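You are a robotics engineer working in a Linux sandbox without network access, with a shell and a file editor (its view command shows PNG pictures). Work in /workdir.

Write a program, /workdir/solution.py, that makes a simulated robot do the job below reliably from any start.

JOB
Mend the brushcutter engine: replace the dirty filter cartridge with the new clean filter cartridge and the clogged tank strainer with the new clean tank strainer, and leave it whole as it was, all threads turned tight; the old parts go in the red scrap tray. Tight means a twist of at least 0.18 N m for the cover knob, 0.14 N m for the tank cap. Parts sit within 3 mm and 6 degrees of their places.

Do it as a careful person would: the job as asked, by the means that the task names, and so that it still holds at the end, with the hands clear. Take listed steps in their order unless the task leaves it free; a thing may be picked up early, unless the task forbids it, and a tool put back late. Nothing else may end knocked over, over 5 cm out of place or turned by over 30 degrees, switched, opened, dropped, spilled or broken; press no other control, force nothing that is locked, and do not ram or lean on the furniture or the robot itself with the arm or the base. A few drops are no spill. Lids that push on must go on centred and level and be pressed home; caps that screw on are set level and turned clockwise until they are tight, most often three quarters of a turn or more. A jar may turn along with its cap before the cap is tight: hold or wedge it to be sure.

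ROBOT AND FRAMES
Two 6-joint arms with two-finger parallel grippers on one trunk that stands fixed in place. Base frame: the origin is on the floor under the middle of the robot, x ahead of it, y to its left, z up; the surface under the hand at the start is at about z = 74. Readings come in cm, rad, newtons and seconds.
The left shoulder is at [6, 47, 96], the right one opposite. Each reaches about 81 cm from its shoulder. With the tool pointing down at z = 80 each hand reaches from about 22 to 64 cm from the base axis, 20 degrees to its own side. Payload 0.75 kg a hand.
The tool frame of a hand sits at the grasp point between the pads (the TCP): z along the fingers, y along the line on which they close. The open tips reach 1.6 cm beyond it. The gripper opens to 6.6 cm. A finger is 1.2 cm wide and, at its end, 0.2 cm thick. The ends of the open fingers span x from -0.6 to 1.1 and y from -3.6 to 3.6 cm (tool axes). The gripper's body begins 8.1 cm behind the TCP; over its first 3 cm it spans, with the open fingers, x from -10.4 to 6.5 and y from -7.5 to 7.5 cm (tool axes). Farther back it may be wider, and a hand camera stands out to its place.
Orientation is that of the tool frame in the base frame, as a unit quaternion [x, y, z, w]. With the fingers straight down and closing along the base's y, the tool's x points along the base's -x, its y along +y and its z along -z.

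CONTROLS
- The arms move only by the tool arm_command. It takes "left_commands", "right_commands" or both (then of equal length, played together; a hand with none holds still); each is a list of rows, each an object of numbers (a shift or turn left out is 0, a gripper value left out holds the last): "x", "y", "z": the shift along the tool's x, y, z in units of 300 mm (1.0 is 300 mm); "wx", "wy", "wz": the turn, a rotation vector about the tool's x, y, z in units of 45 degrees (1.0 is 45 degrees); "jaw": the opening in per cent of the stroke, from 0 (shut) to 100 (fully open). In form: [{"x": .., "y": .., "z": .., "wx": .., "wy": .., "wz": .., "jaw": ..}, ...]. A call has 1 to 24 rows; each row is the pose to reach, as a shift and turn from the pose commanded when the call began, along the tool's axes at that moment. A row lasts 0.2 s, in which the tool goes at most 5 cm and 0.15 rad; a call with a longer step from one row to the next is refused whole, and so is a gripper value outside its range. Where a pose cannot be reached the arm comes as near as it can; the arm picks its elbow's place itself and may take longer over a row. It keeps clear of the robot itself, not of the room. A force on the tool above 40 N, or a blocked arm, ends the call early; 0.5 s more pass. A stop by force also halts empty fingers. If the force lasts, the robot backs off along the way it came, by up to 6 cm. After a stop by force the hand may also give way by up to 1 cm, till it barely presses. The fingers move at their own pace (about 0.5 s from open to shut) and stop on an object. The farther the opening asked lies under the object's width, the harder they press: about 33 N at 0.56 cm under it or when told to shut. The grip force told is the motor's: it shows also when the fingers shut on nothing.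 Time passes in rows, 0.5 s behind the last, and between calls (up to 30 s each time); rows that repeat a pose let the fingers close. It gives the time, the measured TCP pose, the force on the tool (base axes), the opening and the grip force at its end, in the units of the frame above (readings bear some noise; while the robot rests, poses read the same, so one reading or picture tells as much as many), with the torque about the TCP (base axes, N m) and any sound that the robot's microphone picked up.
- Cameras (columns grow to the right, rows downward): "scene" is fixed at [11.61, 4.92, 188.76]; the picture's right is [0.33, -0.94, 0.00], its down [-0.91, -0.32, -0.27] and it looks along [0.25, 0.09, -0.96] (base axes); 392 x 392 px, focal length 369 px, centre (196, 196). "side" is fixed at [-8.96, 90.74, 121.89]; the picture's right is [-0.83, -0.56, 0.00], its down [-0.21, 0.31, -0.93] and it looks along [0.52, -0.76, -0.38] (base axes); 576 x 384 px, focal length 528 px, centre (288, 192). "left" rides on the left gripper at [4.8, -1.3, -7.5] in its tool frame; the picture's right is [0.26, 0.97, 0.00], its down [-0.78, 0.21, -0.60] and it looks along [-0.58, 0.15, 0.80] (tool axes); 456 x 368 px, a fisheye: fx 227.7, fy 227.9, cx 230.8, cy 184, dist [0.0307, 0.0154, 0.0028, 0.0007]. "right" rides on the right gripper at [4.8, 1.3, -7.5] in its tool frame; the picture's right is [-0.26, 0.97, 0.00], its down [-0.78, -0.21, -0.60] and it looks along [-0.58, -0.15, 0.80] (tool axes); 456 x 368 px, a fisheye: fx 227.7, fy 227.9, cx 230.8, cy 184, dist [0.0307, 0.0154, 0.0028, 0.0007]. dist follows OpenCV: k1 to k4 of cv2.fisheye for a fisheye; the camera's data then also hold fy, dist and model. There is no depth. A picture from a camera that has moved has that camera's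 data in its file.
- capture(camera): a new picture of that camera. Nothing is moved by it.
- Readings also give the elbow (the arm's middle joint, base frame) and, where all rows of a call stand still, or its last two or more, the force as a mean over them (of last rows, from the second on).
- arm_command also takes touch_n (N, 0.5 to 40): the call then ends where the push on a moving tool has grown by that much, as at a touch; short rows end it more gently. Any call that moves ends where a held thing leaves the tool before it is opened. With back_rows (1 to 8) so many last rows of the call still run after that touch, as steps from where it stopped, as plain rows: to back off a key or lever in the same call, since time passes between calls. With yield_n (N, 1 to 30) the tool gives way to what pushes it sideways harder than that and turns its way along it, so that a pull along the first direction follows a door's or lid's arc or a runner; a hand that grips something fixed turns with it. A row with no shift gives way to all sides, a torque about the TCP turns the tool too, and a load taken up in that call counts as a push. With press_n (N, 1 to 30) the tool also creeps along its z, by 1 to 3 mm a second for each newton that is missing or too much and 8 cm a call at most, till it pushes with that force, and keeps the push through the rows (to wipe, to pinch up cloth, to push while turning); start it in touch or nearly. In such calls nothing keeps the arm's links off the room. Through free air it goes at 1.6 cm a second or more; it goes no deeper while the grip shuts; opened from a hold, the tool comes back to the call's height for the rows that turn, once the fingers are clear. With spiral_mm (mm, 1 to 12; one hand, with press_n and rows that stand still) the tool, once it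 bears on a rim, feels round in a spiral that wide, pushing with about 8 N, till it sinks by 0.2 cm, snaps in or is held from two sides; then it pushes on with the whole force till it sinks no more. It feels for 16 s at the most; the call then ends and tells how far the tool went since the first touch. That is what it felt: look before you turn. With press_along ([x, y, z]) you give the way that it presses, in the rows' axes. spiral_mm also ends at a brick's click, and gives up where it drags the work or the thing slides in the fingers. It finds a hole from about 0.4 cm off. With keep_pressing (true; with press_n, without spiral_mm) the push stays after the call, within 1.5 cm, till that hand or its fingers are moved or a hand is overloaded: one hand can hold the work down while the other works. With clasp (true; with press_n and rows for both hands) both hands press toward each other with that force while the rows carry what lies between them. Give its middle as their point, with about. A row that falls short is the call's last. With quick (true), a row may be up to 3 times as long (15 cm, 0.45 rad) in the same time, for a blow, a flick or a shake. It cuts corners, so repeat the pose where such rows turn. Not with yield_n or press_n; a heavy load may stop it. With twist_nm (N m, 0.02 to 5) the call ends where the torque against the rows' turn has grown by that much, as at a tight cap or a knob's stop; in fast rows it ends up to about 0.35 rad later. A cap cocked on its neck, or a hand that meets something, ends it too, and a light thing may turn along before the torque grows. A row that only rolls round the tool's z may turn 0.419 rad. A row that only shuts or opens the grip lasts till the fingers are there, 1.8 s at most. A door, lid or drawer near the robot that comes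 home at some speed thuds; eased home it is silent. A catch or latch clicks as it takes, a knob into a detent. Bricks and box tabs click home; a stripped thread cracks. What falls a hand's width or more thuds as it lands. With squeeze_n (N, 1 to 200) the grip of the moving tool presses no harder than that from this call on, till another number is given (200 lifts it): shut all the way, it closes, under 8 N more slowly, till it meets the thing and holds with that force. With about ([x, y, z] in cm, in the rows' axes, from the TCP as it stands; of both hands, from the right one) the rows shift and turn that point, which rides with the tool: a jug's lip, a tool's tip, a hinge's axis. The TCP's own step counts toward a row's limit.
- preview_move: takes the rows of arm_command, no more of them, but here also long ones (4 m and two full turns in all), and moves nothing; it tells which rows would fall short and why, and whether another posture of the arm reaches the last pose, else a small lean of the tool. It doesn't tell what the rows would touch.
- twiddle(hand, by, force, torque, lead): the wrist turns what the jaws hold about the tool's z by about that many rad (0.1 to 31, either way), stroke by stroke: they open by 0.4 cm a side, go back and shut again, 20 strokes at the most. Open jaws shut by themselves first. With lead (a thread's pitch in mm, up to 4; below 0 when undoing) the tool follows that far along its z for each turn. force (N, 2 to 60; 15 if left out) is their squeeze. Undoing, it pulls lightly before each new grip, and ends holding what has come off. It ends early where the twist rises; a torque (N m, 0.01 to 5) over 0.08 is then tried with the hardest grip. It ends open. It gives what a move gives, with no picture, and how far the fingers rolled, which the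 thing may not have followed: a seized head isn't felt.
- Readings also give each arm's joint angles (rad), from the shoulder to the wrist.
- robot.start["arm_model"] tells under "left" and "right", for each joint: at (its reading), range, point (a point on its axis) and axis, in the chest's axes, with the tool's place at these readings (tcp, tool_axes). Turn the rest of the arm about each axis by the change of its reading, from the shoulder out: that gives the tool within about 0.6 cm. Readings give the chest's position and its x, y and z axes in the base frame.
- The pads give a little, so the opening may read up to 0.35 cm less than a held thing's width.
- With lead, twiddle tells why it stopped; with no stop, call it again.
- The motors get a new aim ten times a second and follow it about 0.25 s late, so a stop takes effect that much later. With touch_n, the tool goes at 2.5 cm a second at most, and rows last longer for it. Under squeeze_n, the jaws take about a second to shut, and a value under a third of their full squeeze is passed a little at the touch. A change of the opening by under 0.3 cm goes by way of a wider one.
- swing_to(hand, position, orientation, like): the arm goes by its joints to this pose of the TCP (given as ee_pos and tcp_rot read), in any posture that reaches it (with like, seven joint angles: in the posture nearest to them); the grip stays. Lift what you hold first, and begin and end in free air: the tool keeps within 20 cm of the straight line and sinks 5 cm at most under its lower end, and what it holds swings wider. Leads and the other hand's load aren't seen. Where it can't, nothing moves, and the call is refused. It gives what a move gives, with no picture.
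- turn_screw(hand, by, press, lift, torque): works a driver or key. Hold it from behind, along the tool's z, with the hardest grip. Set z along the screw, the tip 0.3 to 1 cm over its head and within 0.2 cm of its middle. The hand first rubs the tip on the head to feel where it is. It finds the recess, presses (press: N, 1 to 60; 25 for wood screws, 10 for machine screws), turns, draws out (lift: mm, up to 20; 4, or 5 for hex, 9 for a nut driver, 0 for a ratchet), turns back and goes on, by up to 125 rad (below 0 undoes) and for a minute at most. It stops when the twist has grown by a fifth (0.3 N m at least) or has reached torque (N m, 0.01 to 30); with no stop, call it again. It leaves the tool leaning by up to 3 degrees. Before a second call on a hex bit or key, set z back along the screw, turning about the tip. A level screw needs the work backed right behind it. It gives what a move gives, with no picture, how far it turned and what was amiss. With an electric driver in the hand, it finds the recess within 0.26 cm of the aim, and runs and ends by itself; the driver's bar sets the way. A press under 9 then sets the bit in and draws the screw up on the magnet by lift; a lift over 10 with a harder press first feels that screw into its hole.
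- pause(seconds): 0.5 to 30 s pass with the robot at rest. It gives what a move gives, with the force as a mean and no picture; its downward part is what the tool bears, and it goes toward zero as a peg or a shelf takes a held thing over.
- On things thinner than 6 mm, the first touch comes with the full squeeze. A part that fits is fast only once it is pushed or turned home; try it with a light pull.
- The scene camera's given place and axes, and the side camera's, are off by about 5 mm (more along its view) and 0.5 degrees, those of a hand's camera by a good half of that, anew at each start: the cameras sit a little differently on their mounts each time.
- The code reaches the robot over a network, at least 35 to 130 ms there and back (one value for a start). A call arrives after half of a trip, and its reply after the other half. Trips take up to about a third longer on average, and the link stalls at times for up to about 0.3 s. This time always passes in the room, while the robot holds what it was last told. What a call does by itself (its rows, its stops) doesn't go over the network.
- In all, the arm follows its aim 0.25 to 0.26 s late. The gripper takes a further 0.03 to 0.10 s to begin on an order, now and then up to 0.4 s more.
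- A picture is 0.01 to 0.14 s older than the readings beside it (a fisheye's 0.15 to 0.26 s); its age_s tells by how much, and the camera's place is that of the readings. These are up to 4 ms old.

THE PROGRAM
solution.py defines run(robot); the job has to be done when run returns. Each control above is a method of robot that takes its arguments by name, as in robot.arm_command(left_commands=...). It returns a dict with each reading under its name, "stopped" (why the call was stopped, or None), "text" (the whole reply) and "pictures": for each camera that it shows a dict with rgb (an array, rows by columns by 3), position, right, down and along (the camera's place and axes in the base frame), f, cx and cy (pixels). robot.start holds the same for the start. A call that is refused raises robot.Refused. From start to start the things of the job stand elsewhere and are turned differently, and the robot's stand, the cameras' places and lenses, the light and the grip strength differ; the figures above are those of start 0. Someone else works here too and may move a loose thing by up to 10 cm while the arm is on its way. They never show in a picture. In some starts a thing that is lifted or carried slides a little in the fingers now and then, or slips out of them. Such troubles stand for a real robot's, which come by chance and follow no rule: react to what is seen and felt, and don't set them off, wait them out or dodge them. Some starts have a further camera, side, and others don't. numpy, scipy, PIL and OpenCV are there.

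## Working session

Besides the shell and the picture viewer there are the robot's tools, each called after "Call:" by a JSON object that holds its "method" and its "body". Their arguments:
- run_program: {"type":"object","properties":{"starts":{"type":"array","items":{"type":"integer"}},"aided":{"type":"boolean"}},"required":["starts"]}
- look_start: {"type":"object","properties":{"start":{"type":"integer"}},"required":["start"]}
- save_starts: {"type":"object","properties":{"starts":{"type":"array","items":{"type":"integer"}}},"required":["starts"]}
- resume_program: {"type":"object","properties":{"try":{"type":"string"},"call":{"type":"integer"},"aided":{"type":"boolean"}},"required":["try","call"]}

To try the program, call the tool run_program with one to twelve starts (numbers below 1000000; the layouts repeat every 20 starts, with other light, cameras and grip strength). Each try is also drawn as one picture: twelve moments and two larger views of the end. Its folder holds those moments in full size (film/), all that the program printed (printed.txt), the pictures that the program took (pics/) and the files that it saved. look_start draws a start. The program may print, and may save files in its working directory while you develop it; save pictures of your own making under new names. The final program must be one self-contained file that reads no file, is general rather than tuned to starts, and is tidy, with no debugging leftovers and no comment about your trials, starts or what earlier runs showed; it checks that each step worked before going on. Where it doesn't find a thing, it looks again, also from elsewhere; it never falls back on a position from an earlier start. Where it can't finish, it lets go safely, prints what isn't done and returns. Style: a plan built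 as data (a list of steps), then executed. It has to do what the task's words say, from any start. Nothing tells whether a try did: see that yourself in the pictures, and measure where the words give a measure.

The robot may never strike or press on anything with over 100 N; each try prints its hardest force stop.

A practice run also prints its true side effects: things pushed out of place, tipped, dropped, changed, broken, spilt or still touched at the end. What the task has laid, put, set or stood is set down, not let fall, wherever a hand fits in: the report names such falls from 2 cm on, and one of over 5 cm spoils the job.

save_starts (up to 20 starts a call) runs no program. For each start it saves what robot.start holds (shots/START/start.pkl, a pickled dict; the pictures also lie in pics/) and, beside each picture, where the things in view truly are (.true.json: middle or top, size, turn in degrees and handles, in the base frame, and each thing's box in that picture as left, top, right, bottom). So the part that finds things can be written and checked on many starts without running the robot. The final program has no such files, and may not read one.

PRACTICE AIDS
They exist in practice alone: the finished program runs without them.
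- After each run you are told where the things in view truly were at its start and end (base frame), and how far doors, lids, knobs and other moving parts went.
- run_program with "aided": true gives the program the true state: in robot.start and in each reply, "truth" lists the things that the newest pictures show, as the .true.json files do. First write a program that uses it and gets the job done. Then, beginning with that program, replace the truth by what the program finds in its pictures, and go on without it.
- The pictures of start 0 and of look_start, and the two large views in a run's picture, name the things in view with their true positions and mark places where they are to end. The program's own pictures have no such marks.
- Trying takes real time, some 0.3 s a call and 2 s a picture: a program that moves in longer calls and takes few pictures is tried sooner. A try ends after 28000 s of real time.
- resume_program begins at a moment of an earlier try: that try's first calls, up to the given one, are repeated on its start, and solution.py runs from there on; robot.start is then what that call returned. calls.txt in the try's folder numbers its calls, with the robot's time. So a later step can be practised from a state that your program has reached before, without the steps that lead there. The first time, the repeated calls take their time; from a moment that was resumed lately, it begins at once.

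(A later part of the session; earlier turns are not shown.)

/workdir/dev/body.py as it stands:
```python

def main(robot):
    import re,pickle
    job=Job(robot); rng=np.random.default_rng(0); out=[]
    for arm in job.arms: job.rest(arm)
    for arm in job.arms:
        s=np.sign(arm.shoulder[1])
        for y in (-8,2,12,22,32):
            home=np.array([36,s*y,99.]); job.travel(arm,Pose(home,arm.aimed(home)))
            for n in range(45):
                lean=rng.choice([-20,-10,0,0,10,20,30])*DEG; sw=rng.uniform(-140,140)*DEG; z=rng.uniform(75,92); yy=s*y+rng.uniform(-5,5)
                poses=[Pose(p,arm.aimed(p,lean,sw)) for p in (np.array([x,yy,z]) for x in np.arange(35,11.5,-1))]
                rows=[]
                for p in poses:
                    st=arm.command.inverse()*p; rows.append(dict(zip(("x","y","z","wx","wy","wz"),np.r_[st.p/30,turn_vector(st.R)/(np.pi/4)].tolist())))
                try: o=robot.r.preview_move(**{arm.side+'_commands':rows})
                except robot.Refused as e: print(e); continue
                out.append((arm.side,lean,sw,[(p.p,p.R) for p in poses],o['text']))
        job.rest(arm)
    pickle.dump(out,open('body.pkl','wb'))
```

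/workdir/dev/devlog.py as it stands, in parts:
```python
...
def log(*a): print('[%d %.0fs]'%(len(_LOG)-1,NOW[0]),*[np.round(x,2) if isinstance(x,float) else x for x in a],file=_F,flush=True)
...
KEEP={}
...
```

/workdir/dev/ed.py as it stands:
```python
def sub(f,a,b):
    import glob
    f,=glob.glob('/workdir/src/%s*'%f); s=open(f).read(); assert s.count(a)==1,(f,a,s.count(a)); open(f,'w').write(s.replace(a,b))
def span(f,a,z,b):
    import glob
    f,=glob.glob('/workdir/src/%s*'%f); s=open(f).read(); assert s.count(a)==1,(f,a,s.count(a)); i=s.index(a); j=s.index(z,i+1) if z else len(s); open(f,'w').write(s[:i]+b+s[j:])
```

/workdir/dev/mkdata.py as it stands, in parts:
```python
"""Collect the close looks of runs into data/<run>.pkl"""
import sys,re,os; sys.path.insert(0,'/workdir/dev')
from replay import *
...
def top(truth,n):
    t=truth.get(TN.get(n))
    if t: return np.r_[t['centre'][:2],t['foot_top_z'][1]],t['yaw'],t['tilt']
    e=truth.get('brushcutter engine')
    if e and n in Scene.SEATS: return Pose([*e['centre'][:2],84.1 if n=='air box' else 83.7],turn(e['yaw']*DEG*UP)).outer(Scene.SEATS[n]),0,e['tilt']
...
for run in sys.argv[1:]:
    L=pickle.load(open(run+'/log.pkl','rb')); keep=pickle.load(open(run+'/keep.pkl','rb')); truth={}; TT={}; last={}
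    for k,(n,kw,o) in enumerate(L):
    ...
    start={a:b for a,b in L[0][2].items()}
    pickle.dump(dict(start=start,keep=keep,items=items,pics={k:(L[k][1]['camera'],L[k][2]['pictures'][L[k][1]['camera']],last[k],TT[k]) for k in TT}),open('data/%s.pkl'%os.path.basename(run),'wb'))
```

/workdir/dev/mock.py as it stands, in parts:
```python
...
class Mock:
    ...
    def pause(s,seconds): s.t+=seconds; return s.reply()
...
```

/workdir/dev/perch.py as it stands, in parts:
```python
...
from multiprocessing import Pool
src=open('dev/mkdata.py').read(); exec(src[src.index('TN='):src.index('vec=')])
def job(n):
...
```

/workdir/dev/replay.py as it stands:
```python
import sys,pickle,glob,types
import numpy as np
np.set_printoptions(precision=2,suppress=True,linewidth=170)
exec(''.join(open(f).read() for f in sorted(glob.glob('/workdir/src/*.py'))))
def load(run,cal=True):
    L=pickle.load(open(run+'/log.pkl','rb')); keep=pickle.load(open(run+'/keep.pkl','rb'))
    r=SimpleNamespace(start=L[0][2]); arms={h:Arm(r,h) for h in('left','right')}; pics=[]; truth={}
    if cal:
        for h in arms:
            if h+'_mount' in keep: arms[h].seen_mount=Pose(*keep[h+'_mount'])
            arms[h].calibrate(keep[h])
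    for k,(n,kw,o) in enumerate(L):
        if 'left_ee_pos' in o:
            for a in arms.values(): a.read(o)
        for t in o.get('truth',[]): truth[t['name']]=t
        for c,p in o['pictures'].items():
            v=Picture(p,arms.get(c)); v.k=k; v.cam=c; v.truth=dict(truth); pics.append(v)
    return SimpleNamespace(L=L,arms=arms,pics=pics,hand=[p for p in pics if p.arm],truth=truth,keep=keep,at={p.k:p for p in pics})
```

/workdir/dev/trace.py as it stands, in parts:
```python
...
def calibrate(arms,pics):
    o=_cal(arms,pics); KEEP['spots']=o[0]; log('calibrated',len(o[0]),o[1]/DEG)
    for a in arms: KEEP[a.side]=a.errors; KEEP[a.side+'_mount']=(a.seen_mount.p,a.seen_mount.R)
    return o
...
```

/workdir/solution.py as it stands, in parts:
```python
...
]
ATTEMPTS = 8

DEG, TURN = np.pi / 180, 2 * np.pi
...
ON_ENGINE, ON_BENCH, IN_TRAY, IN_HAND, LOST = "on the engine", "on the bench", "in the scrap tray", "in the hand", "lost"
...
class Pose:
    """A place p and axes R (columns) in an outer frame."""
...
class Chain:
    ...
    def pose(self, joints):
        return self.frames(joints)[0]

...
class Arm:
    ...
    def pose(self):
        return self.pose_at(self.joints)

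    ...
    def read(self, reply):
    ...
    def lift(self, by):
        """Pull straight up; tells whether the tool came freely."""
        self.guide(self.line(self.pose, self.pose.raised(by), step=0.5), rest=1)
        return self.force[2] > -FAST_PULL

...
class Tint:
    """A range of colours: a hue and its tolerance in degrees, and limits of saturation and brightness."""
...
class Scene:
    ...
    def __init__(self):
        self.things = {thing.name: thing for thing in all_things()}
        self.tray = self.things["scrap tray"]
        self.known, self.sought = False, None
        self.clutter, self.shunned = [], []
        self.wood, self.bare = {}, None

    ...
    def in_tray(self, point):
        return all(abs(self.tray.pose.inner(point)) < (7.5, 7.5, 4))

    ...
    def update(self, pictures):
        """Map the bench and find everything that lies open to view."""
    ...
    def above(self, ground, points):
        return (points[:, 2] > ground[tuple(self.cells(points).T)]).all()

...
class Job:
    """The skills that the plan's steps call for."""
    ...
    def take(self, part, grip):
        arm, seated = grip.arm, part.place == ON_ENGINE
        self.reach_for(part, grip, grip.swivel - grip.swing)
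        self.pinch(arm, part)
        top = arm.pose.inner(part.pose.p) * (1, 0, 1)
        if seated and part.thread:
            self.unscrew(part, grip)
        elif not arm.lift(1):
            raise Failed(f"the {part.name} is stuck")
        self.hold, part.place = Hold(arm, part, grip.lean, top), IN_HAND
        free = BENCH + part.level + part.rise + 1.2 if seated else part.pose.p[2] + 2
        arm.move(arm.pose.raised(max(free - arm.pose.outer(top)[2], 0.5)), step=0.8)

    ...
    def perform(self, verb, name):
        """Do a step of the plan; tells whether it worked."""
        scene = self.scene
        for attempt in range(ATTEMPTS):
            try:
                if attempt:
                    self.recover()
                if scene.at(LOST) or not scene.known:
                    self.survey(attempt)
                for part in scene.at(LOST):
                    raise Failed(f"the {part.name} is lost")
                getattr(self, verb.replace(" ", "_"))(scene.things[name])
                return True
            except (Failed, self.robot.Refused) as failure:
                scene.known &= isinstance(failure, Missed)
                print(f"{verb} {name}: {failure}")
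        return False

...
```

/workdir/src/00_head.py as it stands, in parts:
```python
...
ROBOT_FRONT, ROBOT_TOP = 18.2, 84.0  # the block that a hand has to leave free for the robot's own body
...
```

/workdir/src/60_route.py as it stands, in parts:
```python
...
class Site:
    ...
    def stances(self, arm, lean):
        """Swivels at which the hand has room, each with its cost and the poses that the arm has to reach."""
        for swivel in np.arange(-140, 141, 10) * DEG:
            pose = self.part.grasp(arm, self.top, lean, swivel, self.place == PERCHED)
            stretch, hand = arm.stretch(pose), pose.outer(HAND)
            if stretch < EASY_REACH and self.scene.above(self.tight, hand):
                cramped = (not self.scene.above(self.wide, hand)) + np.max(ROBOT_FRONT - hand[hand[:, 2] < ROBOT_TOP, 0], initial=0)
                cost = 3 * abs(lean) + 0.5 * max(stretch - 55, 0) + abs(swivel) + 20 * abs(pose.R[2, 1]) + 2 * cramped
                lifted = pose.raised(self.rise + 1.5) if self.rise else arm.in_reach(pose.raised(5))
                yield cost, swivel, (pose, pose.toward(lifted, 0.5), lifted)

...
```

```bash
cd /workdir && python - <<'E'
import sys; sys.path.insert(0,'dev')
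from ed import *
sub('70','''        elif not arm.lift(1):
''','''        elif not arm.lift(1):
            self.scene.sought = part
''')
E
cat > dev/mkresume.py <<'E'
"""Print a main() that restores a logged run's calibration and scene at a call, then runs given steps."""
import sys,re; sys.path.insert(0,'/workdir/dev')
from replay import *
run,k,body=sys.argv[1],int(sys.argv[2]),sys.argv[3]
L=pickle.load(open(run+'/log.pkl','rb')); keep=pickle.load(open(run+'/keep.pkl','rb')); truth={}
src=open('dev/mkdata.py').read(); exec(src[src.index('TN='):src.index('vec=')])
for n,kw,o in L[:k+1]:
    for t in o.get('truth',[]):
        if t.get('tilt',0)<10: truth[t['name']]=t
import zlib,base64
st={a:b for a,b in L[0][2].items() if a not in('truth','text')}; st['pictures']={h:dict(st['pictures'][h],rgb=np.zeros_like(st['pictures'][h]['rgb'])) for h in('left','right')}
blob=dict(start=st,keep={a:b for a,b in keep.items() if a!='spots'},tops={n:top(truth,n) for n in keep['things']})
print('''
def main(robot):
    import zlib,base64
    B=_pk.loads(zlib.decompress(base64.b64decode(%r))); keep=B['keep']; KEEP.update(keep)
    robot.start={**B['start'],**{a:b for a,b in robot.pause(seconds=.5).items() if a!='pictures'}}
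    job=Job(robot); S=job.scene; job.calibrated=S.known=True; S.bare=keep['bare']; S.clutter=keep['clutter']; A={a.side:a for a in job.arms}
    for h,a in A.items(): a.seen_mount=Pose(*keep[h+'_mount']); a.calibrate(keep[h]); S.wood[a]=Tint()
    for n,t in S.things.items():
        t.pose=Pose(*keep['things'][n])
        if B['tops'][n] and t is not S.tray: t.pose=Pose(B['tops'][n][0])
    for t in S.things.values():
        if t.width: t.place=ON_ENGINE if t.pose.p[2]>83 else IN_TRAY if S.in_tray(t.pose.p) else ON_BENCH
    %s
'''%(base64.b64encode(zlib.compress(pickle.dumps(blob))),body))
E
python dev/mkresume.py runs/021_start201 924 "cap=S.things['tank cap']; cap.thread.undone=cap.thread.length; print([job.perform(*s) for s in PLAN[-2:]]); job.finish(True)" > tmp/res.py; wc -c tmp/res.py; cat src/*.py dev/devlog.py dev/trace.py tmp/res.py > solution.py
```

```text
11102 tmp/res.py
```

Call:
{"method": "resume_program", "body": {"try": "runs/021_start201", "call": 924, "aided": true}}

```text
start 201: the program ran to its end; ended at 1852 s after 100 calls; force stops 0; side effects: none; picture: runs/023_start201/film.png
truly, at the start (base frame, cm): brushcutter engine middle [43.4, 7.5, 83.1], turned -104.0 degrees; clean filter cartridge middle [30.7, 30.4, 75.7], turned 108.0 degrees; clean tank strainer middle [47.4, 35.8, 76.5], turned 97.0 degrees; filter cover middle [40.9, -2.2, 86.5], turned -104.0 degrees; cover knob middle [40.9, -2.2, 90.5], turned -104.0 degrees; tank cap middle [44.5, 18.0, 84.1], turned -104.0 degrees; engine scrap top [49.2, -24.8, 74.4], turned -84.0 degrees; red scrap tray middle [49.2, -24.8, 75.5], turned -84.0 degrees; service parts tray middle [42.5, 34.0, 74.6], turned -90.0 degrees
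truly, at the end (base frame, cm): brushcutter engine middle [43.6, 7.2, 83.1], turned -102.0 degrees; clean filter cartridge middle [41.5, -2.6, 85.8], turned 157.0 degrees; clean tank strainer middle [44.4, 17.9, 82.9], turned 45.0 degrees; filter cover middle [41.5, -2.5, 86.5], turned -104.0 degrees; cover knob middle [41.5, -2.6, 90.5], turned -36.0 degrees; tank cap middle [44.4, 17.8, 84.1], turned -151.0 degrees; dirty filter cartridge middle [46.3, -22.5, 76.1], turned -145.0 degrees; clogged tank strainer middle [55.0, -27.3, 76.5], turned -101.0 degrees; engine scrap top [49.2, -24.8, 74.4], turned -84.0 degrees; service parts tray middle [42.5, 34.0, 74.6], turned -90.0 degrees
fit tank cap: the tank cap is askew
[True, True]
```

```bash
cd /workdir && cat tmp/src_013/*.py > solution.py; cut -c1-200 runs/023_start201/dev.txt
```

```text
[1 1700s] STEP fit tank cap ([43.6, 7.2, 83.1], -103.0, 0)
[1 1700s]  leg tank cap left lean 0 sw -0+-140 -> -0+-140 on the engine [44.8 17.7 85.6]
[4 1706s]    xx locate Missed the tank cap is askew
[4 1706s] RECOVER
[8 1711s]  leg tank cap left lean 0 sw 20+-0 -> -0+-140 on the engine [44.4 17.8 85.6]
[14 1720s]   saw tank cap [42.82 18.44 86.26] err [-0.68  0.44 -2.04] score 0.86 tilt 34
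[17 1724s]   approach [43.32 18.28 86.38] off [-0.07 -0.01 -0.02] deg [-0.1  0.  -0.2] F [0.  0.3 1.3]
[18 1726s]   pinch 5.06 0 top in tool [ 0.44  0.   -0.25] F [-2.8  1.9  2.4]
[19 1727s]   lift True [43.26 18.36 87.15] F [-1.   0.  -3.5]
[25 1733s]   hold [ 0.39  0.03 -0.24] lean 1.2 err [-0.73  0.35 -2.05] tilt 32.3 33 
[28 1739s]   hold [ 0.48  0.04 -0.05] lean 0.6 err [ 0.15  0.24 -0.09] tilt 1.4 1 
[28 1739s]   saw clean strainer [44.65 18.11 85.05] err [0.15 0.21 0.05] score 0.87 tilt 0
[32 1743s]   hold [ 0.5   0.03 -0.11] lean 0.5 err [ 0.17  0.26 -0.02] tilt 0.6 0 
[35 1747s]   approach [45.03 17.79 88.5 ] off [ 0.06 -0.01 -0.04] deg [ 0.1 -0.1  0.1] F [ 0.3 -0.5  1.5]
[42 1753s]   lower True [ 0.04 -0.04  1.83] F1 [ 0.03 -0.11 -0.03] F8
[50 1762s]   saw tank cap [44.63 17.99 86.35] err [ 0.13  0.19 -0.05] score 0.8 tilt 0
[50 1762s] STEP tighten tank cap ([43.7, 7.2, 83.1], -103.0, 0)
[53 1767s]   saw tank cap [44.57 17.93 86.35] err [ 0.07  0.13 -0.05] score 0.76 tilt 0
[56 1771s]   approach [44.46 18.41 86.15] off [-0.08  0.04  0.06] deg [-0.1 -0.2  0.1] F [0.3 0.2 0.4]
[57 1772s]   pinch 4.98 0 top in tool [ 0.64 -0.02 -0.33] F [-1.2  1.3  4.5]
[59 1774s]   lower True [ 0.  0. -0.] F7 [ 0.01  0.02 -0.01] F13
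[61 1783s]   stroke -280 undone 441 F [ 1.4 -1.8  4.6] tw 0.07 4.98
[68 1795s]   approach [44.46 18.4  85.86] off [0.   0.01 0.02] deg [ 0.1 -0.1 -0.1] F [ 1.  -0.4  1.9]
[69 1796s]   pinch 5.07 0 top in tool [ 0.54  0.03 -0.21] F [-2.7  2.3  4.5]
[71 1807s]   stroke -280 undone 163 F [ 4.6 -3.7 -1. ] tw 0.03 5.03
[76 1816s]   pinch 5.07 0 top in tool [ 0.48 -0.01 -0.14] F [ 4.1 -3.1 -1.2]
[78 1826s]    !! {'stopped': 'stopped in row 16 (left hand): the torque grew by the amount asked; the commanded pose is now the measured one', 'stopped in row 16 (left hand)': 'the torque grew by the 
[78 1826s]    xx follow Resisted stopped in row 16 (left hand): the torque grew by the amount asked; the commanded pose is 
[78 1826s]    xx stroke Resisted stopped in row 16 (left hand): the torque grew by the amount asked; the commanded pose is 
[85 1834s]   approach [45.03 17.99 85.35] off [ 0.07 -0.13  0.16] deg [-0.5 -0.5  0.5] F [ 1.8 -0.2  2.9]
[86 1836s]   pinch 4.98 0 top in tool [ 0.57  0.04 -0.11] F [-2.3  1.3  5.8]
[91 1840s]   wrench True 0.4 [ 0.14 -0.14  0.39] [-3.2  2.3  1. ] swivel 24
[99 1848s]   saw tank cap [44.56 18.01 85.48] err [ 0.16  0.21 -0.12] score 0.84 tilt 0
```

```bash
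cd /workdir && python dev/mkresume.py runs/021_start200 484 "k=S.things['cover knob']; k.thread.undone=k.thread.length; print([job.perform(*s) for s in PLAN[5:6]]); job.finish(True)" > tmp/res.py; cat src/*.py dev/devlog.py dev/trace.py tmp/res.py > solution.py; sed -n 482,486p runs/021_start200/calls.txt
```

```text
482 811.1 s capture
483 813.3 s arm_command
484 814.5 s pause
485 814.5 s capture
486 847.5 s arm_command
```

Call:
{"method": "resume_program", "body": {"try": "runs/021_start200", "call": 484, "aided": true}}

```text
start 200: the program ran to its end; ended at 873 s after 34 calls; force stops 0; side effects: none; picture: runs/024_start200/film.png
truly, at the start (base frame, cm): brushcutter engine middle [37.3, 7.6, 83.1], turned -86.0 degrees; clean filter cartridge middle [50.4, 30.7, 75.7], turned -38.0 degrees; clean tank strainer middle [24.9, 42.4, 76.1], turned 33.0 degrees; filter cover middle [38.1, -2.3, 86.5], turned -86.0 degrees; cover knob middle [38.1, -2.3, 90.5], turned -86.0 degrees; tank cap middle [35.0, 18.0, 84.1], turned -86.0 degrees; engine scrap top [44.4, -21.7, 74.4], turned -117.0 degrees; service parts tray middle [37.5, 34.0, 74.6], turned -90.0 degrees; red scrap tray middle [44.4, -21.7, 75.5], turned -117.0 degrees; engine service leaflet middle [70.0, 34.3, 87.3], turned -84.0 degrees
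truly, at the end (base frame, cm): brushcutter engine middle [37.0, 7.3, 83.1], turned -87.0 degrees; clean filter cartridge middle [37.6, -2.8, 85.8], turned 9.0 degrees; clean tank strainer middle [24.9, 42.4, 76.1], turned 33.0 degrees; filter cover middle [37.4, -2.7, 86.5], turned -85.0 degrees; cover knob middle [37.5, -2.7, 91.1], turned -144.0 degrees; tank cap middle [35.0, 17.7, 84.1], turned -87.0 degrees; dirty filter cartridge middle [45.6, -25.4, 76.1], turned -155.0 degrees; engine scrap top [44.4, -21.7, 74.4], turned -117.0 degrees; service parts tray middle [37.5, 34.0, 74.6], turned -90.0 degrees; red scrap tray middle [44.4, -21.7, 75.5], turned -117.0 degrees
[True]
```

```bash
cd /workdir && cat tmp/src_013/*.py > solution.py; cut -c1-200 runs/024_start200/dev.txt
```

```text
[1 816s] STEP fit cover knob ([37.0, 7.3, 83.1], -87.0, 0)
[1 816s]  leg cover knob right lean 0 sw 120+-0 -> -0+-140 on the engine [37.4 -2.7 91.4]
[4 821s]   saw cover knob [ 22.3  -20.72  75.81] err [-0.6   0.08  0.01] score 0.61 tilt 0
[7 825s]   approach [ 21.8  -20.7   76.11] off [0.04 0.06 0.06] deg [ 0.3 -0.3 -0.1] F [1.7 1.3 2.3]
[8 827s]   pinch 3.09 0 top in tool [0.55 0.04 0.22] F [0.6 0.4 4. ]
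[9 828s]   lift True [ 21.76 -20.69  77.08] F [ 0.7  2.2 -3.6]
[13 832s]   hold [ 0.6  -0.06  0.25] lean 1.3 err [-0.58  0.1  -0.06] tilt 1.3 0 
[17 842s]   hold [ 0.62 -0.07  0.27] lean -0.2 err [-0.55  0.2  -0.21] tilt 3.8 3 
[17 842s]   saw filter cover [36.86 -2.49 89.6 ] err [-0.54  0.21  0.  ] score 0.74 tilt 0
[20 847s]   hold [ 0.62 -0.07  0.27] lean -0.1 err [-0.53  0.25 -0.19] tilt 0.1 1 
[23 858s]   approach [37.15 -1.93 93.67] off [ 0.01 -0.03 -0.03] deg [-0.2 -0.  -0.3] F [5.6 6.7 0.6]
[28 862s]   lower True [-0.01 -0.    1.14] F0 [ 0.04 -0.12 -0.09] F11
[33 869s]   saw cover knob [36.97 -2.43 91.93] err [-0.53  0.27 -0.07] score 0.66 tilt 0
```

```bash
cd /workdir && python - <<'E'
import sys; sys.path.insert(0,'dev')
from ed import *
sub('00','ATTEMPTS = 8\n','''# The attempts at a step, by the swivel (degrees) that the hands favour: the later ones come at the work from other sides.
ATTEMPTS = (0, 0, 0, 50, -50, 100, -100, 0)
''')
sub('50','self.known, self.sought = False, None','self.known, self.sought, self.favoured_swivel = False, None, 0.0')
span('60','                cramped = (not','                lifted =','''                intrusion = np.max(ROBOT_FRONT - hand[hand[:, 2] < ROBOT_TOP, 0], initial=0)
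                cramped = intrusion + (not self.scene.above(self.wide, hand))
                awkward = 3 * abs(lean) + abs(swivel - self.scene.favoured_swivel) + 20 * abs(pose.R[2, 1])
                cost = 2 * cramped + awkward + 0.5 * max(stretch - 55, 0)
''')
sub('70','''        for attempt in range(ATTEMPTS):
''','''        for attempt, swivel in enumerate(ATTEMPTS):
            scene.favoured_swivel = swivel * DEG
''')
E
timeout 570 python dev/mock.py 2>&1 | cut -c1-160 | grep -v "Done: both"; rm -rf tmp/src_025; cp -r src tmp/src_025; cat src/*.py dev/devlog.py dev/trace.py > solution.py
```

```text
== 0 front 21 t=1119 calls 669 pics 108 minq4 0.27 stretch 58.4 dq 0.36 near 34 side 0.23 cpu 35
== 1 front 26 t=1166 calls 694 pics 116 minq4 0.25 stretch 58.2 dq 0.50 near 29 side 0.34 cpu 32
== 2 front 27 t=1245 calls 744 pics 125 minq4 0.28 stretch 58.1 dq 0.36 near 27 side 0.34 cpu 25
== 3 front 23 t=1176 calls 694 pics 116 minq4 0.28 stretch 58.1 dq 0.51 near 34 side 0.23 cpu 29
== 4 front 26 t=1272 calls 751 pics 125 minq4 0.28 stretch 58.3 dq 0.61 near 43 side 0.34 cpu 27
== 5 front 28 t=1257 calls 752 pics 125 minq4 0.25 stretch 58.2 dq 0.84 near 42 side 0.19 cpu 25
466 WRIST left [36. 36. 82.] lean 35 sw -20 [ 0.18  0.09  2.59  1.85  0.31 -2.31] False
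== 6 front 26 t=1209 calls 726 pics 121 minq4 0.35 stretch 58.0 dq 0.38 near 32 side 0.35 cpu 24
== 7 front 18 t=1037 calls 607 pics 97 minq4 0.58 stretch 58.3 dq 0.36 near 34 side 0.27 cpu 23
== 8 front 29 t=1331 calls 807 pics 135 minq4 0.26 stretch 58.0 dq 0.57 near 44 side 0.20 cpu 21
== 9 front 22 t=1319 calls 812 pics 136 minq4 0.26 stretch 58.3 dq 0.48 near 27 side 0.33 cpu 31
== 10 front 25 t=1256 calls 752 pics 126 minq4 0.25 stretch 58.2 dq 0.90 near 36 side 0.21 cpu 40
462 WRIST left [30. 32. 82.] lean 30 sw -20 [ 0.38 -0.    2.67  1.53  0.26 -2.  ] False
== 11 front 25 t=1172 calls 695 pics 116 minq4 0.33 stretch 58.2 dq 0.48 near 34 side 0.34 cpu 25
== 12 front 28 t=1257 calls 751 pics 125 minq4 0.25 stretch 57.9 dq 0.36 near 42 side 0.33 cpu 24
== 13 front 25 t=1221 calls 725 pics 121 minq4 0.29 stretch 58.0 dq 0.39 near 31 side 0.31 cpu 24
== 14 front 25 t=1265 calls 775 pics 130 minq4 0.28 stretch 58.3 dq 0.40 near 32 side 0.22 cpu 37
== 15 front 26 t=1293 calls 783 pics 131 minq4 0.27 stretch 57.9 dq 0.61 near 35 side 0.32 cpu 22
== 16 front 24 t=1105 calls 651 pics 109 minq4 0.29 stretch 58.2 dq 0.63 near 36 side 0.24 cpu 31
== 17 front 29 t=1282 calls 757 pics 126 minq4 0.16 stretch 57.8 dq 0.64 near 44 side 0.30 cpu 31
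350 WRIST left [35. 19. 89.] lean 40 sw -10 [ 0.68  0.03  2.35  1.13  0.19 -1.33] True
351 WRIST left [35. 19. 86.] lean 40 sw -10 [ 0.68  0.1   2.37  1.67  0.17 -1.87] True
366 WRIST left [35. 19. 86.] lean 40 sw -10 [ 0.68  0.11  2.37  1.69  0.16 -1.89] False
367 WRIST left [35. 19. 89.] lean 40 sw -10 [ 0.68  0.02  2.35  1.06  0.19 -1.25] False
572 WRIST left [35. 19. 89.] lean 40 sw -10 [ 0.68  0.02  2.35  1.06  0.19 -1.25] False
572 WRIST left [35. 19. 86.] lean 40 sw -10 [ 0.68  0.11  2.37  1.69  0.17 -1.89] False
584 WRIST left [35. 19. 85.] lean 40 sw -10 [ 0.68  0.14  2.38  1.91  0.17 -2.11] True
584 WRIST left [35. 19. 87.] lean 40 sw -10 [ 0.68  0.07  2.36  1.39  0.17 -1.59] True
== 18 front 22 t=1271 calls 776 pics 130 minq4 0.29 stretch 57.8 dq 0.41 near 25 side 0.27 cpu 36
== 19 front 23 t=1035 calls 608 pics 97 minq4 0.42 stretch 58.1 dq 0.36 near 33 side 0.26 cpu 30
```

Call:
{"method": "run_program", "body": {"starts": [220,221,224,225,227,228,229,230,232,234,238,239], "aided": true}}

```text
start 220: the program ran to its end; ended at 1401 s after 824 calls; force stops 0; side effects: none; picture: runs/025_start220/film.png
truly, at the start (base frame, cm): brushcutter engine middle [37.3, 7.6, 83.1], turned -86.0 degrees; clean filter cartridge middle [50.4, 30.7, 75.7], turned -38.0 degrees; clean tank strainer middle [24.9, 42.4, 76.1], turned 33.0 degrees; filter cover middle [38.1, -2.3, 86.5], turned -86.0 degrees; cover knob middle [38.1, -2.3, 90.5], turned -86.0 degrees; tank cap middle [35.0, 18.0, 84.1], turned -86.0 degrees; engine scrap top [44.4, -21.7, 74.4], turned -117.0 degrees; red scrap tray middle [44.4, -21.7, 75.5], turned -117.0 degrees; service parts tray middle [37.5, 34.0, 74.6], turned -90.0 degrees
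truly, at the end (base frame, cm): brushcutter engine middle [37.4, 7.6, 83.1], turned -85.0 degrees; clean filter cartridge middle [38.2, -2.4, 85.8], turned 9.0 degrees; clean tank strainer middle [35.1, 18.0, 82.9], turned -9.0 degrees; filter cover middle [38.2, -2.3, 86.5], turned -87.0 degrees; cover knob middle [38.2, -2.4, 90.5], turned -29.0 degrees; tank cap middle [35.0, 17.9, 84.1], turned -116.0 degrees; dirty filter cartridge middle [45.4, -25.5, 76.1], turned -152.0 degrees; clogged tank strainer middle [43.4, -17.9, 76.5], turned -134.0 degrees; engine scrap top [44.4, -21.7, 74.4], turned -117.0 degrees; service parts tray middle [37.5, 34.0, 74.6], turned -90.0 degrees; red scrap tray middle [44.4, -21.7, 75.5], turned -117.0 degrees
Done: both parts are renewed and the engine is closed.

start 221: the program ran to its end; ended at 1420 s after 830 calls; force stops 0; side effects: none; picture: runs/025_start221/film.png
truly, at the start (base frame, cm): brushcutter engine middle [43.4, 7.5, 83.1], turned -104.0 degrees; clean filter cartridge middle [30.7, 30.4, 75.7], turned 108.0 degrees; clean tank strainer middle [47.4, 35.8, 76.5], turned 97.0 degrees; filter cover middle [40.9, -2.2, 86.5], turned -104.0 degrees; cover knob middle [40.9, -2.2, 90.5], turned -104.0 degrees; tank cap middle [44.5, 18.0, 84.1], turned -104.0 degrees; engine scrap top [49.2, -24.8, 74.4], turned -84.0 degrees; service parts tray middle [42.5, 34.0, 74.6], turned -90.0 degrees; red scrap tray middle [49.2, -24.8, 75.5], turned -84.0 degrees
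truly, at the end (base frame, cm): brushcutter engine middle [43.4, 7.3, 83.1], turned -104.0 degrees; clean filter cartridge middle [41.1, -2.5, 85.8], turned 155.0 degrees; clean tank strainer middle [44.5, 17.8, 82.9], turned 35.0 degrees; filter cover middle [41.1, -2.4, 86.5], turned -105.0 degrees; cover knob middle [41.0, -2.5, 90.5], turned -43.0 degrees; tank cap middle [44.4, 17.8, 84.1], turned -128.0 degrees; dirty filter cartridge middle [46.1, -22.3, 76.1], turned -145.0 degrees; clogged tank strainer middle [54.8, -27.1, 76.5], turned -104.0 degrees; engine scrap top [49.2, -24.8, 74.4], turned -84.0 degrees; service parts tray middle [42.5, 34.0, 74.6], turned -90.0 degrees; red scrap tray middle [49.2, -24.8, 75.5], turned -84.0 degrees
Done: both parts are renewed and the engine is closed.

start 224: the program ran to its end; ended at 1667 s after 925 calls; force stops 0; side effects: none; picture: runs/025_start224/film.png
truly, at the start (base frame, cm): brushcutter engine middle [47.0, 11.0, 83.1], turned -101.0 degrees; clean filter cartridge middle [29.9, 33.3, 75.7], turned 11.0 degrees; clean tank strainer middle [30.9, 42.5, 76.1], turned -117.0 degrees; filter cover middle [45.1, 1.2, 86.5], turned -101.0 degrees; cover knob middle [45.1, 1.2, 90.5], turned -101.0 degrees; tank cap middle [47.5, 21.6, 84.1], turned -101.0 degrees; engine scrap top [47.6, -20.6, 74.4], turned -84.0 degrees; service parts tray middle [45.0, 40.6, 74.6], turned -83.0 degrees
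truly, at the end (base frame, cm): brushcutter engine middle [46.3, 11.0, 83.1], turned -104.0 degrees; clean filter cartridge middle [44.0, 1.4, 85.8], turned 18.0 degrees; clean tank strainer middle [47.4, 21.6, 82.9], turned -178.0 degrees; filter cover middle [44.0, 1.4, 86.5], turned -110.0 degrees; cover knob middle [44.0, 1.3, 90.5], turned -118.0 degrees; tank cap middle [47.3, 21.6, 84.1], turned -133.0 degrees; dirty filter cartridge middle [50.7, -17.3, 76.1], turned -87.0 degrees; clogged tank strainer middle [45.3, -23.9, 76.5], turned -140.0 degrees; engine scrap top [47.6, -20.6, 74.4], turned -84.0 degrees; service parts tray middle [45.0, 40.6, 74.6], turned -83.0 degrees
Done: both parts are renewed and the engine is closed.

start 225: the program ran to its end; ended at 2006 s after 1040 calls; force stops 0; side effects: none; picture: runs/025_start225/film.png
truly, at the start (base frame, cm): brushcutter engine middle [43.7, 11.5, 83.1], turned -81.0 degrees; clean filter cartridge middle [36.4, 35.6, 75.7], turned 155.0 degrees; clean tank strainer middle [42.0, 43.8, 76.5], turned -8.0 degrees; filter cover middle [45.3, 1.7, 86.5], turned -81.0 degrees; cover knob middle [45.3, 1.7, 90.5], turned -81.0 degrees; tank cap middle [40.5, 21.7, 84.1], turned -81.0 degrees; engine scrap top [43.7, -19.2, 74.4], turned -115.0 degrees; service parts tray middle [48.3, 39.2, 74.6], turned -99.0 degrees
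truly, at the end (base frame, cm): brushcutter engine middle [43.2, 11.4, 83.1], turned -82.0 degrees; clean filter cartridge middle [44.7, 1.5, 85.8], turned -166.0 degrees; clean tank strainer middle [40.5, 21.5, 82.9], turned -54.0 degrees; filter cover middle [44.7, 1.5, 86.5], turned -3.0 degrees; cover knob middle [44.6, 1.5, 90.5], turned -21.0 degrees; tank cap middle [40.4, 21.6, 84.1], turned -124.0 degrees; dirty filter cartridge middle [45.3, -22.9, 76.1], turned -100.0 degrees; clogged tank strainer middle [42.4, -15.4, 76.5], turned 165.0 degrees; engine scrap top [43.7, -19.2, 74.4], turned -115.0 degrees; service parts tray middle [48.1, 39.3, 74.6], turned -98.0 degrees
Done: both parts are renewed and the engine is closed.

start 227: the program ran to its end; ended at 1369 s after 773 calls; force stops 0; side effects: none; picture: runs/025_start227/film.png
truly, at the start (base frame, cm): brushcutter engine middle [34.3, 12.4, 83.1], turned -94.0 degrees; clean filter cartridge middle [48.5, 22.5, 75.7], turned -90.0 degrees; clean tank strainer middle [50.3, 33.5, 76.1], turned -117.0 degrees; filter cover middle [33.6, 2.4, 86.5], turned -94.0 degrees; cover knob middle [33.6, 2.4, 90.5], turned -94.0 degrees; tank cap middle [33.6, 23.0, 84.1], turned -94.0 degrees; engine scrap top [41.6, -17.5, 74.4], turned -90.0 degrees; red scrap tray middle [41.6, -17.5, 75.5], turned -90.0 degrees; service parts tray middle [33.5, 40.4, 74.6], turned -105.0 degrees
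truly, at the end (base frame, cm): brushcutter engine middle [33.9, 12.2, 83.1], turned -95.0 degrees; clean filter cartridge middle [33.0, 2.1, 85.8], turned -140.0 degrees; clean tank strainer middle [33.3, 22.7, 82.9], turned -51.0 degrees; filter cover middle [33.0, 2.2, 86.5], turned -94.0 degrees; cover knob middle [33.0, 2.2, 90.5], turned -156.0 degrees; tank cap middle [33.3, 22.7, 84.1], turned -116.0 degrees; dirty filter cartridge middle [39.1, -14.4, 76.1], turned -141.0 degrees; clogged tank strainer middle [45.0, -20.0, 76.5], turned -129.0 degrees; engine scrap top [41.7, -17.5, 74.4], turned -90.0 degrees; service parts tray middle [33.5, 40.4, 74.6], turned -105.0 degrees
Done: both parts are renewed and the engine is closed.

start 228: the program ran to its end; ended at 1977 s after 1100 calls; force stops 0; side effects: none; picture: runs/025_start228/film.png
truly, at the start (base frame, cm): brushcutter engine middle [46.7, 11.8, 83.1], turned -60.0 degrees; clean filter cartridge middle [42.8, 34.9, 76.1], turned 143.0 degrees; clean tank strainer middle [58.6, 43.4, 76.1], turned -42.0 degrees; filter cover middle [51.6, 3.1, 86.5], turned -60.0 degrees; cover knob middle [51.6, 3.1, 90.5], turned -60.0 degrees; tank cap middle [40.2, 20.2, 84.1], turned -60.0 degrees; engine scrap top [56.6, -19.1, 74.4], turned -84.0 degrees; service parts tray middle [45.3, 39.0, 74.6], turned -91.0 degrees; red scrap tray middle [56.6, -19.1, 75.5], turned -84.0 degrees; engine service leaflet middle [74.3, 38.6, 87.3], turned -89.0 degrees
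truly, at the end (base frame, cm): brushcutter engine middle [46.3, 11.6, 83.1], turned -62.0 degrees; clean filter cartridge middle [51.0, 2.9, 85.8], turned -176.0 degrees; clean tank strainer middle [40.1, 20.2, 82.9], turned -77.0 degrees; filter cover middle [51.0, 2.8, 86.5], turned -63.0 degrees; cover knob middle [50.9, 2.8, 90.5], turned -102.0 degrees; tank cap middle [40.0, 20.2, 84.1], turned -85.0 degrees; dirty filter cartridge middle [59.3, -15.8, 76.1], turned -78.0 degrees; clogged tank strainer middle [54.2, -22.1, 76.5], turned -54.0 degrees; engine scrap top [56.6, -19.1, 74.4], turned -84.0 degrees; service parts tray middle [45.3, 39.0, 74.6], turned -91.0 degrees
Done: both parts are renewed and the engine is closed.

start 229: the program ran to its end; ended at 1730 s after 1005 calls; force stops 0; side effects: none; picture: runs/025_start229/film.png
truly, at the start (base frame, cm): brushcutter engine middle [48.1, 6.3, 83.1], turned -82.0 degrees; clean filter cartridge middle [41.5, 42.5, 76.1], turned 87.0 degrees; clean tank strainer middle [32.0, 23.3, 76.1], turned -174.0 degrees; filter cover middle [49.6, -3.6, 86.5], turned -82.0 degrees; cover knob middle [49.6, -3.6, 90.5], turned -82.0 degrees; tank cap middle [45.1, 16.5, 84.1], turned -82.0 degrees; engine scrap top [39.3, -22.8, 74.4], turned -112.0 degrees; red scrap tray middle [39.3, -22.8, 75.5], turned -112.0 degrees; service parts tray middle [37.6, 38.0, 74.6], turned -77.0 degrees
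truly, at the end (base frame, cm): brushcutter engine middle [48.2, 6.0, 83.1], turned -82.0 degrees; clean filter cartridge middle [49.6, -3.8, 85.8], turned 73.0 degrees; clean tank strainer middle [45.2, 16.1, 82.9], turned -172.0 degrees; filter cover middle [49.6, -3.8, 86.5], turned -79.0 degrees; cover knob middle [49.6, -3.9, 90.5], turned -105.0 degrees; tank cap middle [45.1, 16.1, 84.1], turned -110.0 degrees; dirty filter cartridge middle [43.1, -21.2, 76.1], turned -93.0 degrees; clogged tank strainer middle [35.7, -24.3, 76.5], turned -41.0 degrees; engine scrap top [39.3, -22.8, 74.4], turned -112.0 degrees; service parts tray middle [37.6, 38.0, 74.6], turned -77.0 degrees; red scrap tray middle [39.3, -22.8, 75.5], turned -112.0 degrees
Done: both parts are renewed and the engine is closed.

start 230: the program ran to its end; ended at 1527 s after 896 calls; force stops 0; side effects: none; picture: runs/025_start230/film.png
truly, at the start (base frame, cm): brushcutter engine middle [41.9, 7.5, 83.1], turned -83.0 degrees; clean filter cartridge middle [30.2, 31.8, 75.7], turned -130.0 degrees; clean tank strainer middle [34.4, 43.7, 76.1], turned 56.0 degrees; filter cover middle [43.0, -2.4, 86.5], turned -83.0 degrees; cover knob middle [43.0, -2.4, 90.5], turned -83.0 degrees; tank cap middle [39.1, 17.8, 84.1], turned -83.0 degrees; engine scrap top [47.8, -21.4, 74.4], turned -84.0 degrees; service parts tray middle [41.3, 33.8, 74.6], turned -88.0 degrees; red scrap tray middle [47.8, -21.4, 75.5], turned -84.0 degrees; engine service leaflet middle [70.2, 32.7, 87.3], turned -86.0 degrees
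truly, at the end (base frame, cm): brushcutter engine middle [42.0, 7.1, 83.1], turned -83.0 degrees; clean filter cartridge middle [43.2, -2.7, 85.8], turned -33.0 degrees; clean tank strainer middle [39.3, 17.3, 82.9], turned 11.0 degrees; filter cover middle [43.2, -2.7, 86.5], turned -82.0 degrees; cover knob middle [43.1, -2.8, 90.5], turned -101.0 degrees; tank cap middle [39.2, 17.4, 84.1], turned -109.0 degrees; dirty filter cartridge middle [44.4, -18.8, 76.1], turned -148.0 degrees; clogged tank strainer middle [53.0, -23.7, 76.5], turned -71.0 degrees; engine scrap top [47.8, -21.4, 74.4], turned -84.0 degrees; service parts tray middle [41.3, 33.8, 74.6], turned -88.0 degrees
Done: both parts are renewed and the engine is closed.

start 232: the program ran to its end; ended at 1955 s after 1010 calls; force stops 0; side effects: none; picture: runs/025_start232/film.png
truly, at the start (base frame, cm): brushcutter engine middle [46.1, 11.4, 83.1], turned -98.0 degrees; clean filter cartridge middle [44.9, 44.5, 76.1], turned -64.0 degrees; clean tank strainer middle [57.8, 35.1, 76.1], turned -177.0 degrees; filter cover middle [44.8, 1.5, 86.5], turned -98.0 degrees; cover knob middle [44.8, 1.5, 90.5], turned -98.0 degrees; tank cap middle [46.0, 22.0, 84.1], turned -98.0 degrees; engine scrap top [48.3, -19.3, 74.4], turned -73.0 degrees; red scrap tray middle [48.3, -19.3, 75.5], turned -73.0 degrees; service parts tray middle [43.8, 41.7, 74.6], turned -112.0 degrees
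truly, at the end (base frame, cm): brushcutter engine middle [45.5, 11.4, 83.1], turned -100.0 degrees; clean filter cartridge middle [43.8, 1.5, 85.8], turned -35.0 degrees; clean tank strainer middle [45.9, 21.9, 82.9], turned -146.0 degrees; filter cover middle [43.7, 1.5, 86.5], turned -107.0 degrees; cover knob middle [43.7, 1.5, 90.5], turned -100.0 degrees; tank cap middle [45.8, 22.0, 84.1], turned -122.0 degrees; dirty filter cartridge middle [44.6, -17.4, 76.1], turned -141.0 degrees; clogged tank strainer middle [52.2, -20.9, 76.5], turned -115.0 degrees; engine scrap top [48.3, -19.3, 74.4], turned -73.0 degrees; service parts tray middle [43.8, 41.7, 74.6], turned -112.0 degrees
Done: both parts are renewed and the engine is closed.

start 234: the program ran to its end; ended at 1800 s after 1046 calls; force stops 0; side effects: none; picture: runs/025_start234/film.png
truly, at the start (base frame, cm): brushcutter engine middle [44.1, 7.2, 83.1], turned -68.0 degrees; clean filter cartridge middle [55.9, 31.8, 75.7], turned -54.0 degrees; clean tank strainer middle [35.1, 39.8, 76.5], turned -114.0 degrees; filter cover middle [47.8, -2.1, 86.5], turned -68.0 degrees; cover knob middle [47.8, -2.1, 90.5], turned -68.0 degrees; tank cap middle [38.8, 16.4, 84.1], turned -68.0 degrees; engine scrap top [44.1, -23.5, 74.4], turned -82.0 degrees; service parts tray middle [41.1, 35.2, 74.6], turned -83.0 degrees
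truly, at the end (base frame, cm): brushcutter engine middle [44.1, 6.8, 83.1], turned -69.0 degrees; clean filter cartridge middle [47.7, -2.4, 85.8], turned 18.0 degrees; clean tank strainer middle [39.0, 16.0, 82.9], turned -150.0 degrees; filter cover middle [47.7, -2.5, 86.5], turned -69.0 degrees; cover knob middle [47.7, -2.5, 90.5], turned -109.0 degrees; tank cap middle [38.9, 16.1, 84.1], turned -89.0 degrees; dirty filter cartridge middle [41.2, -21.1, 76.1], turned -96.0 degrees; clogged tank strainer middle [47.5, -25.8, 76.5], turned -81.0 degrees; engine scrap top [44.1, -23.5, 74.4], turned -82.0 degrees; service parts tray middle [41.1, 35.2, 74.6], turned -83.0 degrees; red scrap tray middle [44.1, -23.5, 75.5], turned -82.0 degrees
fit filter cover: the filter cover isn't where it was expected
Done: both parts are renewed and the engine is closed.

start 238: the program ran to its end; ended at 1542 s after 920 calls; force stops 0; side effects: none; picture: runs/025_start238/film.png
truly, at the start (base frame, cm): brushcutter engine middle [45.6, 7.9, 83.1], turned -82.0 degrees; clean filter cartridge middle [41.4, 35.3, 76.1], turned -83.0 degrees; clean tank strainer middle [55.8, 34.6, 76.1], turned -119.0 degrees; filter cover middle [47.0, -2.0, 86.5], turned -82.0 degrees; cover knob middle [47.0, -2.0, 90.5], turned -82.0 degrees; tank cap middle [42.7, 18.1, 84.1], turned -82.0 degrees; engine scrap top [47.1, -23.2, 74.4], turned -119.0 degrees; red scrap tray middle [47.1, -23.2, 75.5], turned -119.0 degrees; service parts tray middle [38.2, 34.9, 74.6], turned -83.0 degrees
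truly, at the end (base frame, cm): brushcutter engine middle [45.5, 7.8, 83.1], turned -82.0 degrees; clean filter cartridge middle [46.9, -2.1, 85.8], turned -82.0 degrees; clean tank strainer middle [42.8, 17.9, 82.9], turned -83.0 degrees; filter cover middle [46.9, -2.1, 86.5], turned -70.0 degrees; cover knob middle [46.9, -2.1, 90.5], turned -106.0 degrees; tank cap middle [42.6, 18.0, 84.1], turned -105.0 degrees; dirty filter cartridge middle [48.5, -26.9, 76.1], turned -115.0 degrees; clogged tank strainer middle [46.4, -19.1, 76.5], turned -64.0 degrees; engine scrap top [47.1, -23.2, 74.4], turned -119.0 degrees; service parts tray middle [38.2, 34.9, 74.6], turned -83.0 degrees; red scrap tray middle [47.1, -23.2, 75.5], turned -119.0 degrees
Done: both parts are renewed and the engine is closed.

start 239: the program ran to its end; ended at 1303 s after 764 calls; force stops 0; side effects: none; picture: runs/025_start239/film.png
truly, at the start (base frame, cm): brushcutter engine middle [39.2, 6.5, 83.1], turned -98.0 degrees; clean filter cartridge middle [55.5, 18.7, 75.7], turned -83.0 degrees; clean tank strainer middle [29.6, 36.2, 76.1], turned 49.0 degrees; filter cover middle [37.9, -3.5, 86.5], turned -98.0 degrees; cover knob middle [37.9, -3.5, 90.5], turned -98.0 degrees; tank cap middle [39.1, 17.1, 84.1], turned -98.0 degrees; engine scrap top [45.2, -24.8, 74.4], turned -82.0 degrees; service parts tray middle [44.1, 37.9, 74.6], turned -85.0 degrees; red scrap tray middle [45.2, -24.8, 75.5], turned -82.0 degrees; engine service leaflet middle [72.7, 32.1, 87.3], turned -98.0 degrees
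truly, at the end (base frame, cm): brushcutter engine middle [39.2, 6.4, 83.1], turned -98.0 degrees; clean filter cartridge middle [37.9, -3.5, 85.8], turned 0.0 degrees; clean tank strainer middle [39.1, 17.0, 82.9], turned 14.0 degrees; filter cover middle [37.9, -3.4, 86.5], turned -103.0 degrees; cover knob middle [37.8, -3.5, 90.5], turned 96.0 degrees; tank cap middle [39.1, 17.1, 84.1], turned -126.0 degrees; dirty filter cartridge middle [42.3, -22.3, 76.1], turned -147.0 degrees; clogged tank strainer middle [48.5, -27.3, 76.5], turned 176.0 degrees; engine scrap top [45.2, -24.7, 74.4], turned -82.0 degrees; service parts tray middle [44.1, 37.9, 74.6], turned -85.0 degrees; red scrap tray middle [45.2, -24.7, 75.5], turned -82.0 degrees
Done: both parts are renewed and the engine is closed.
```

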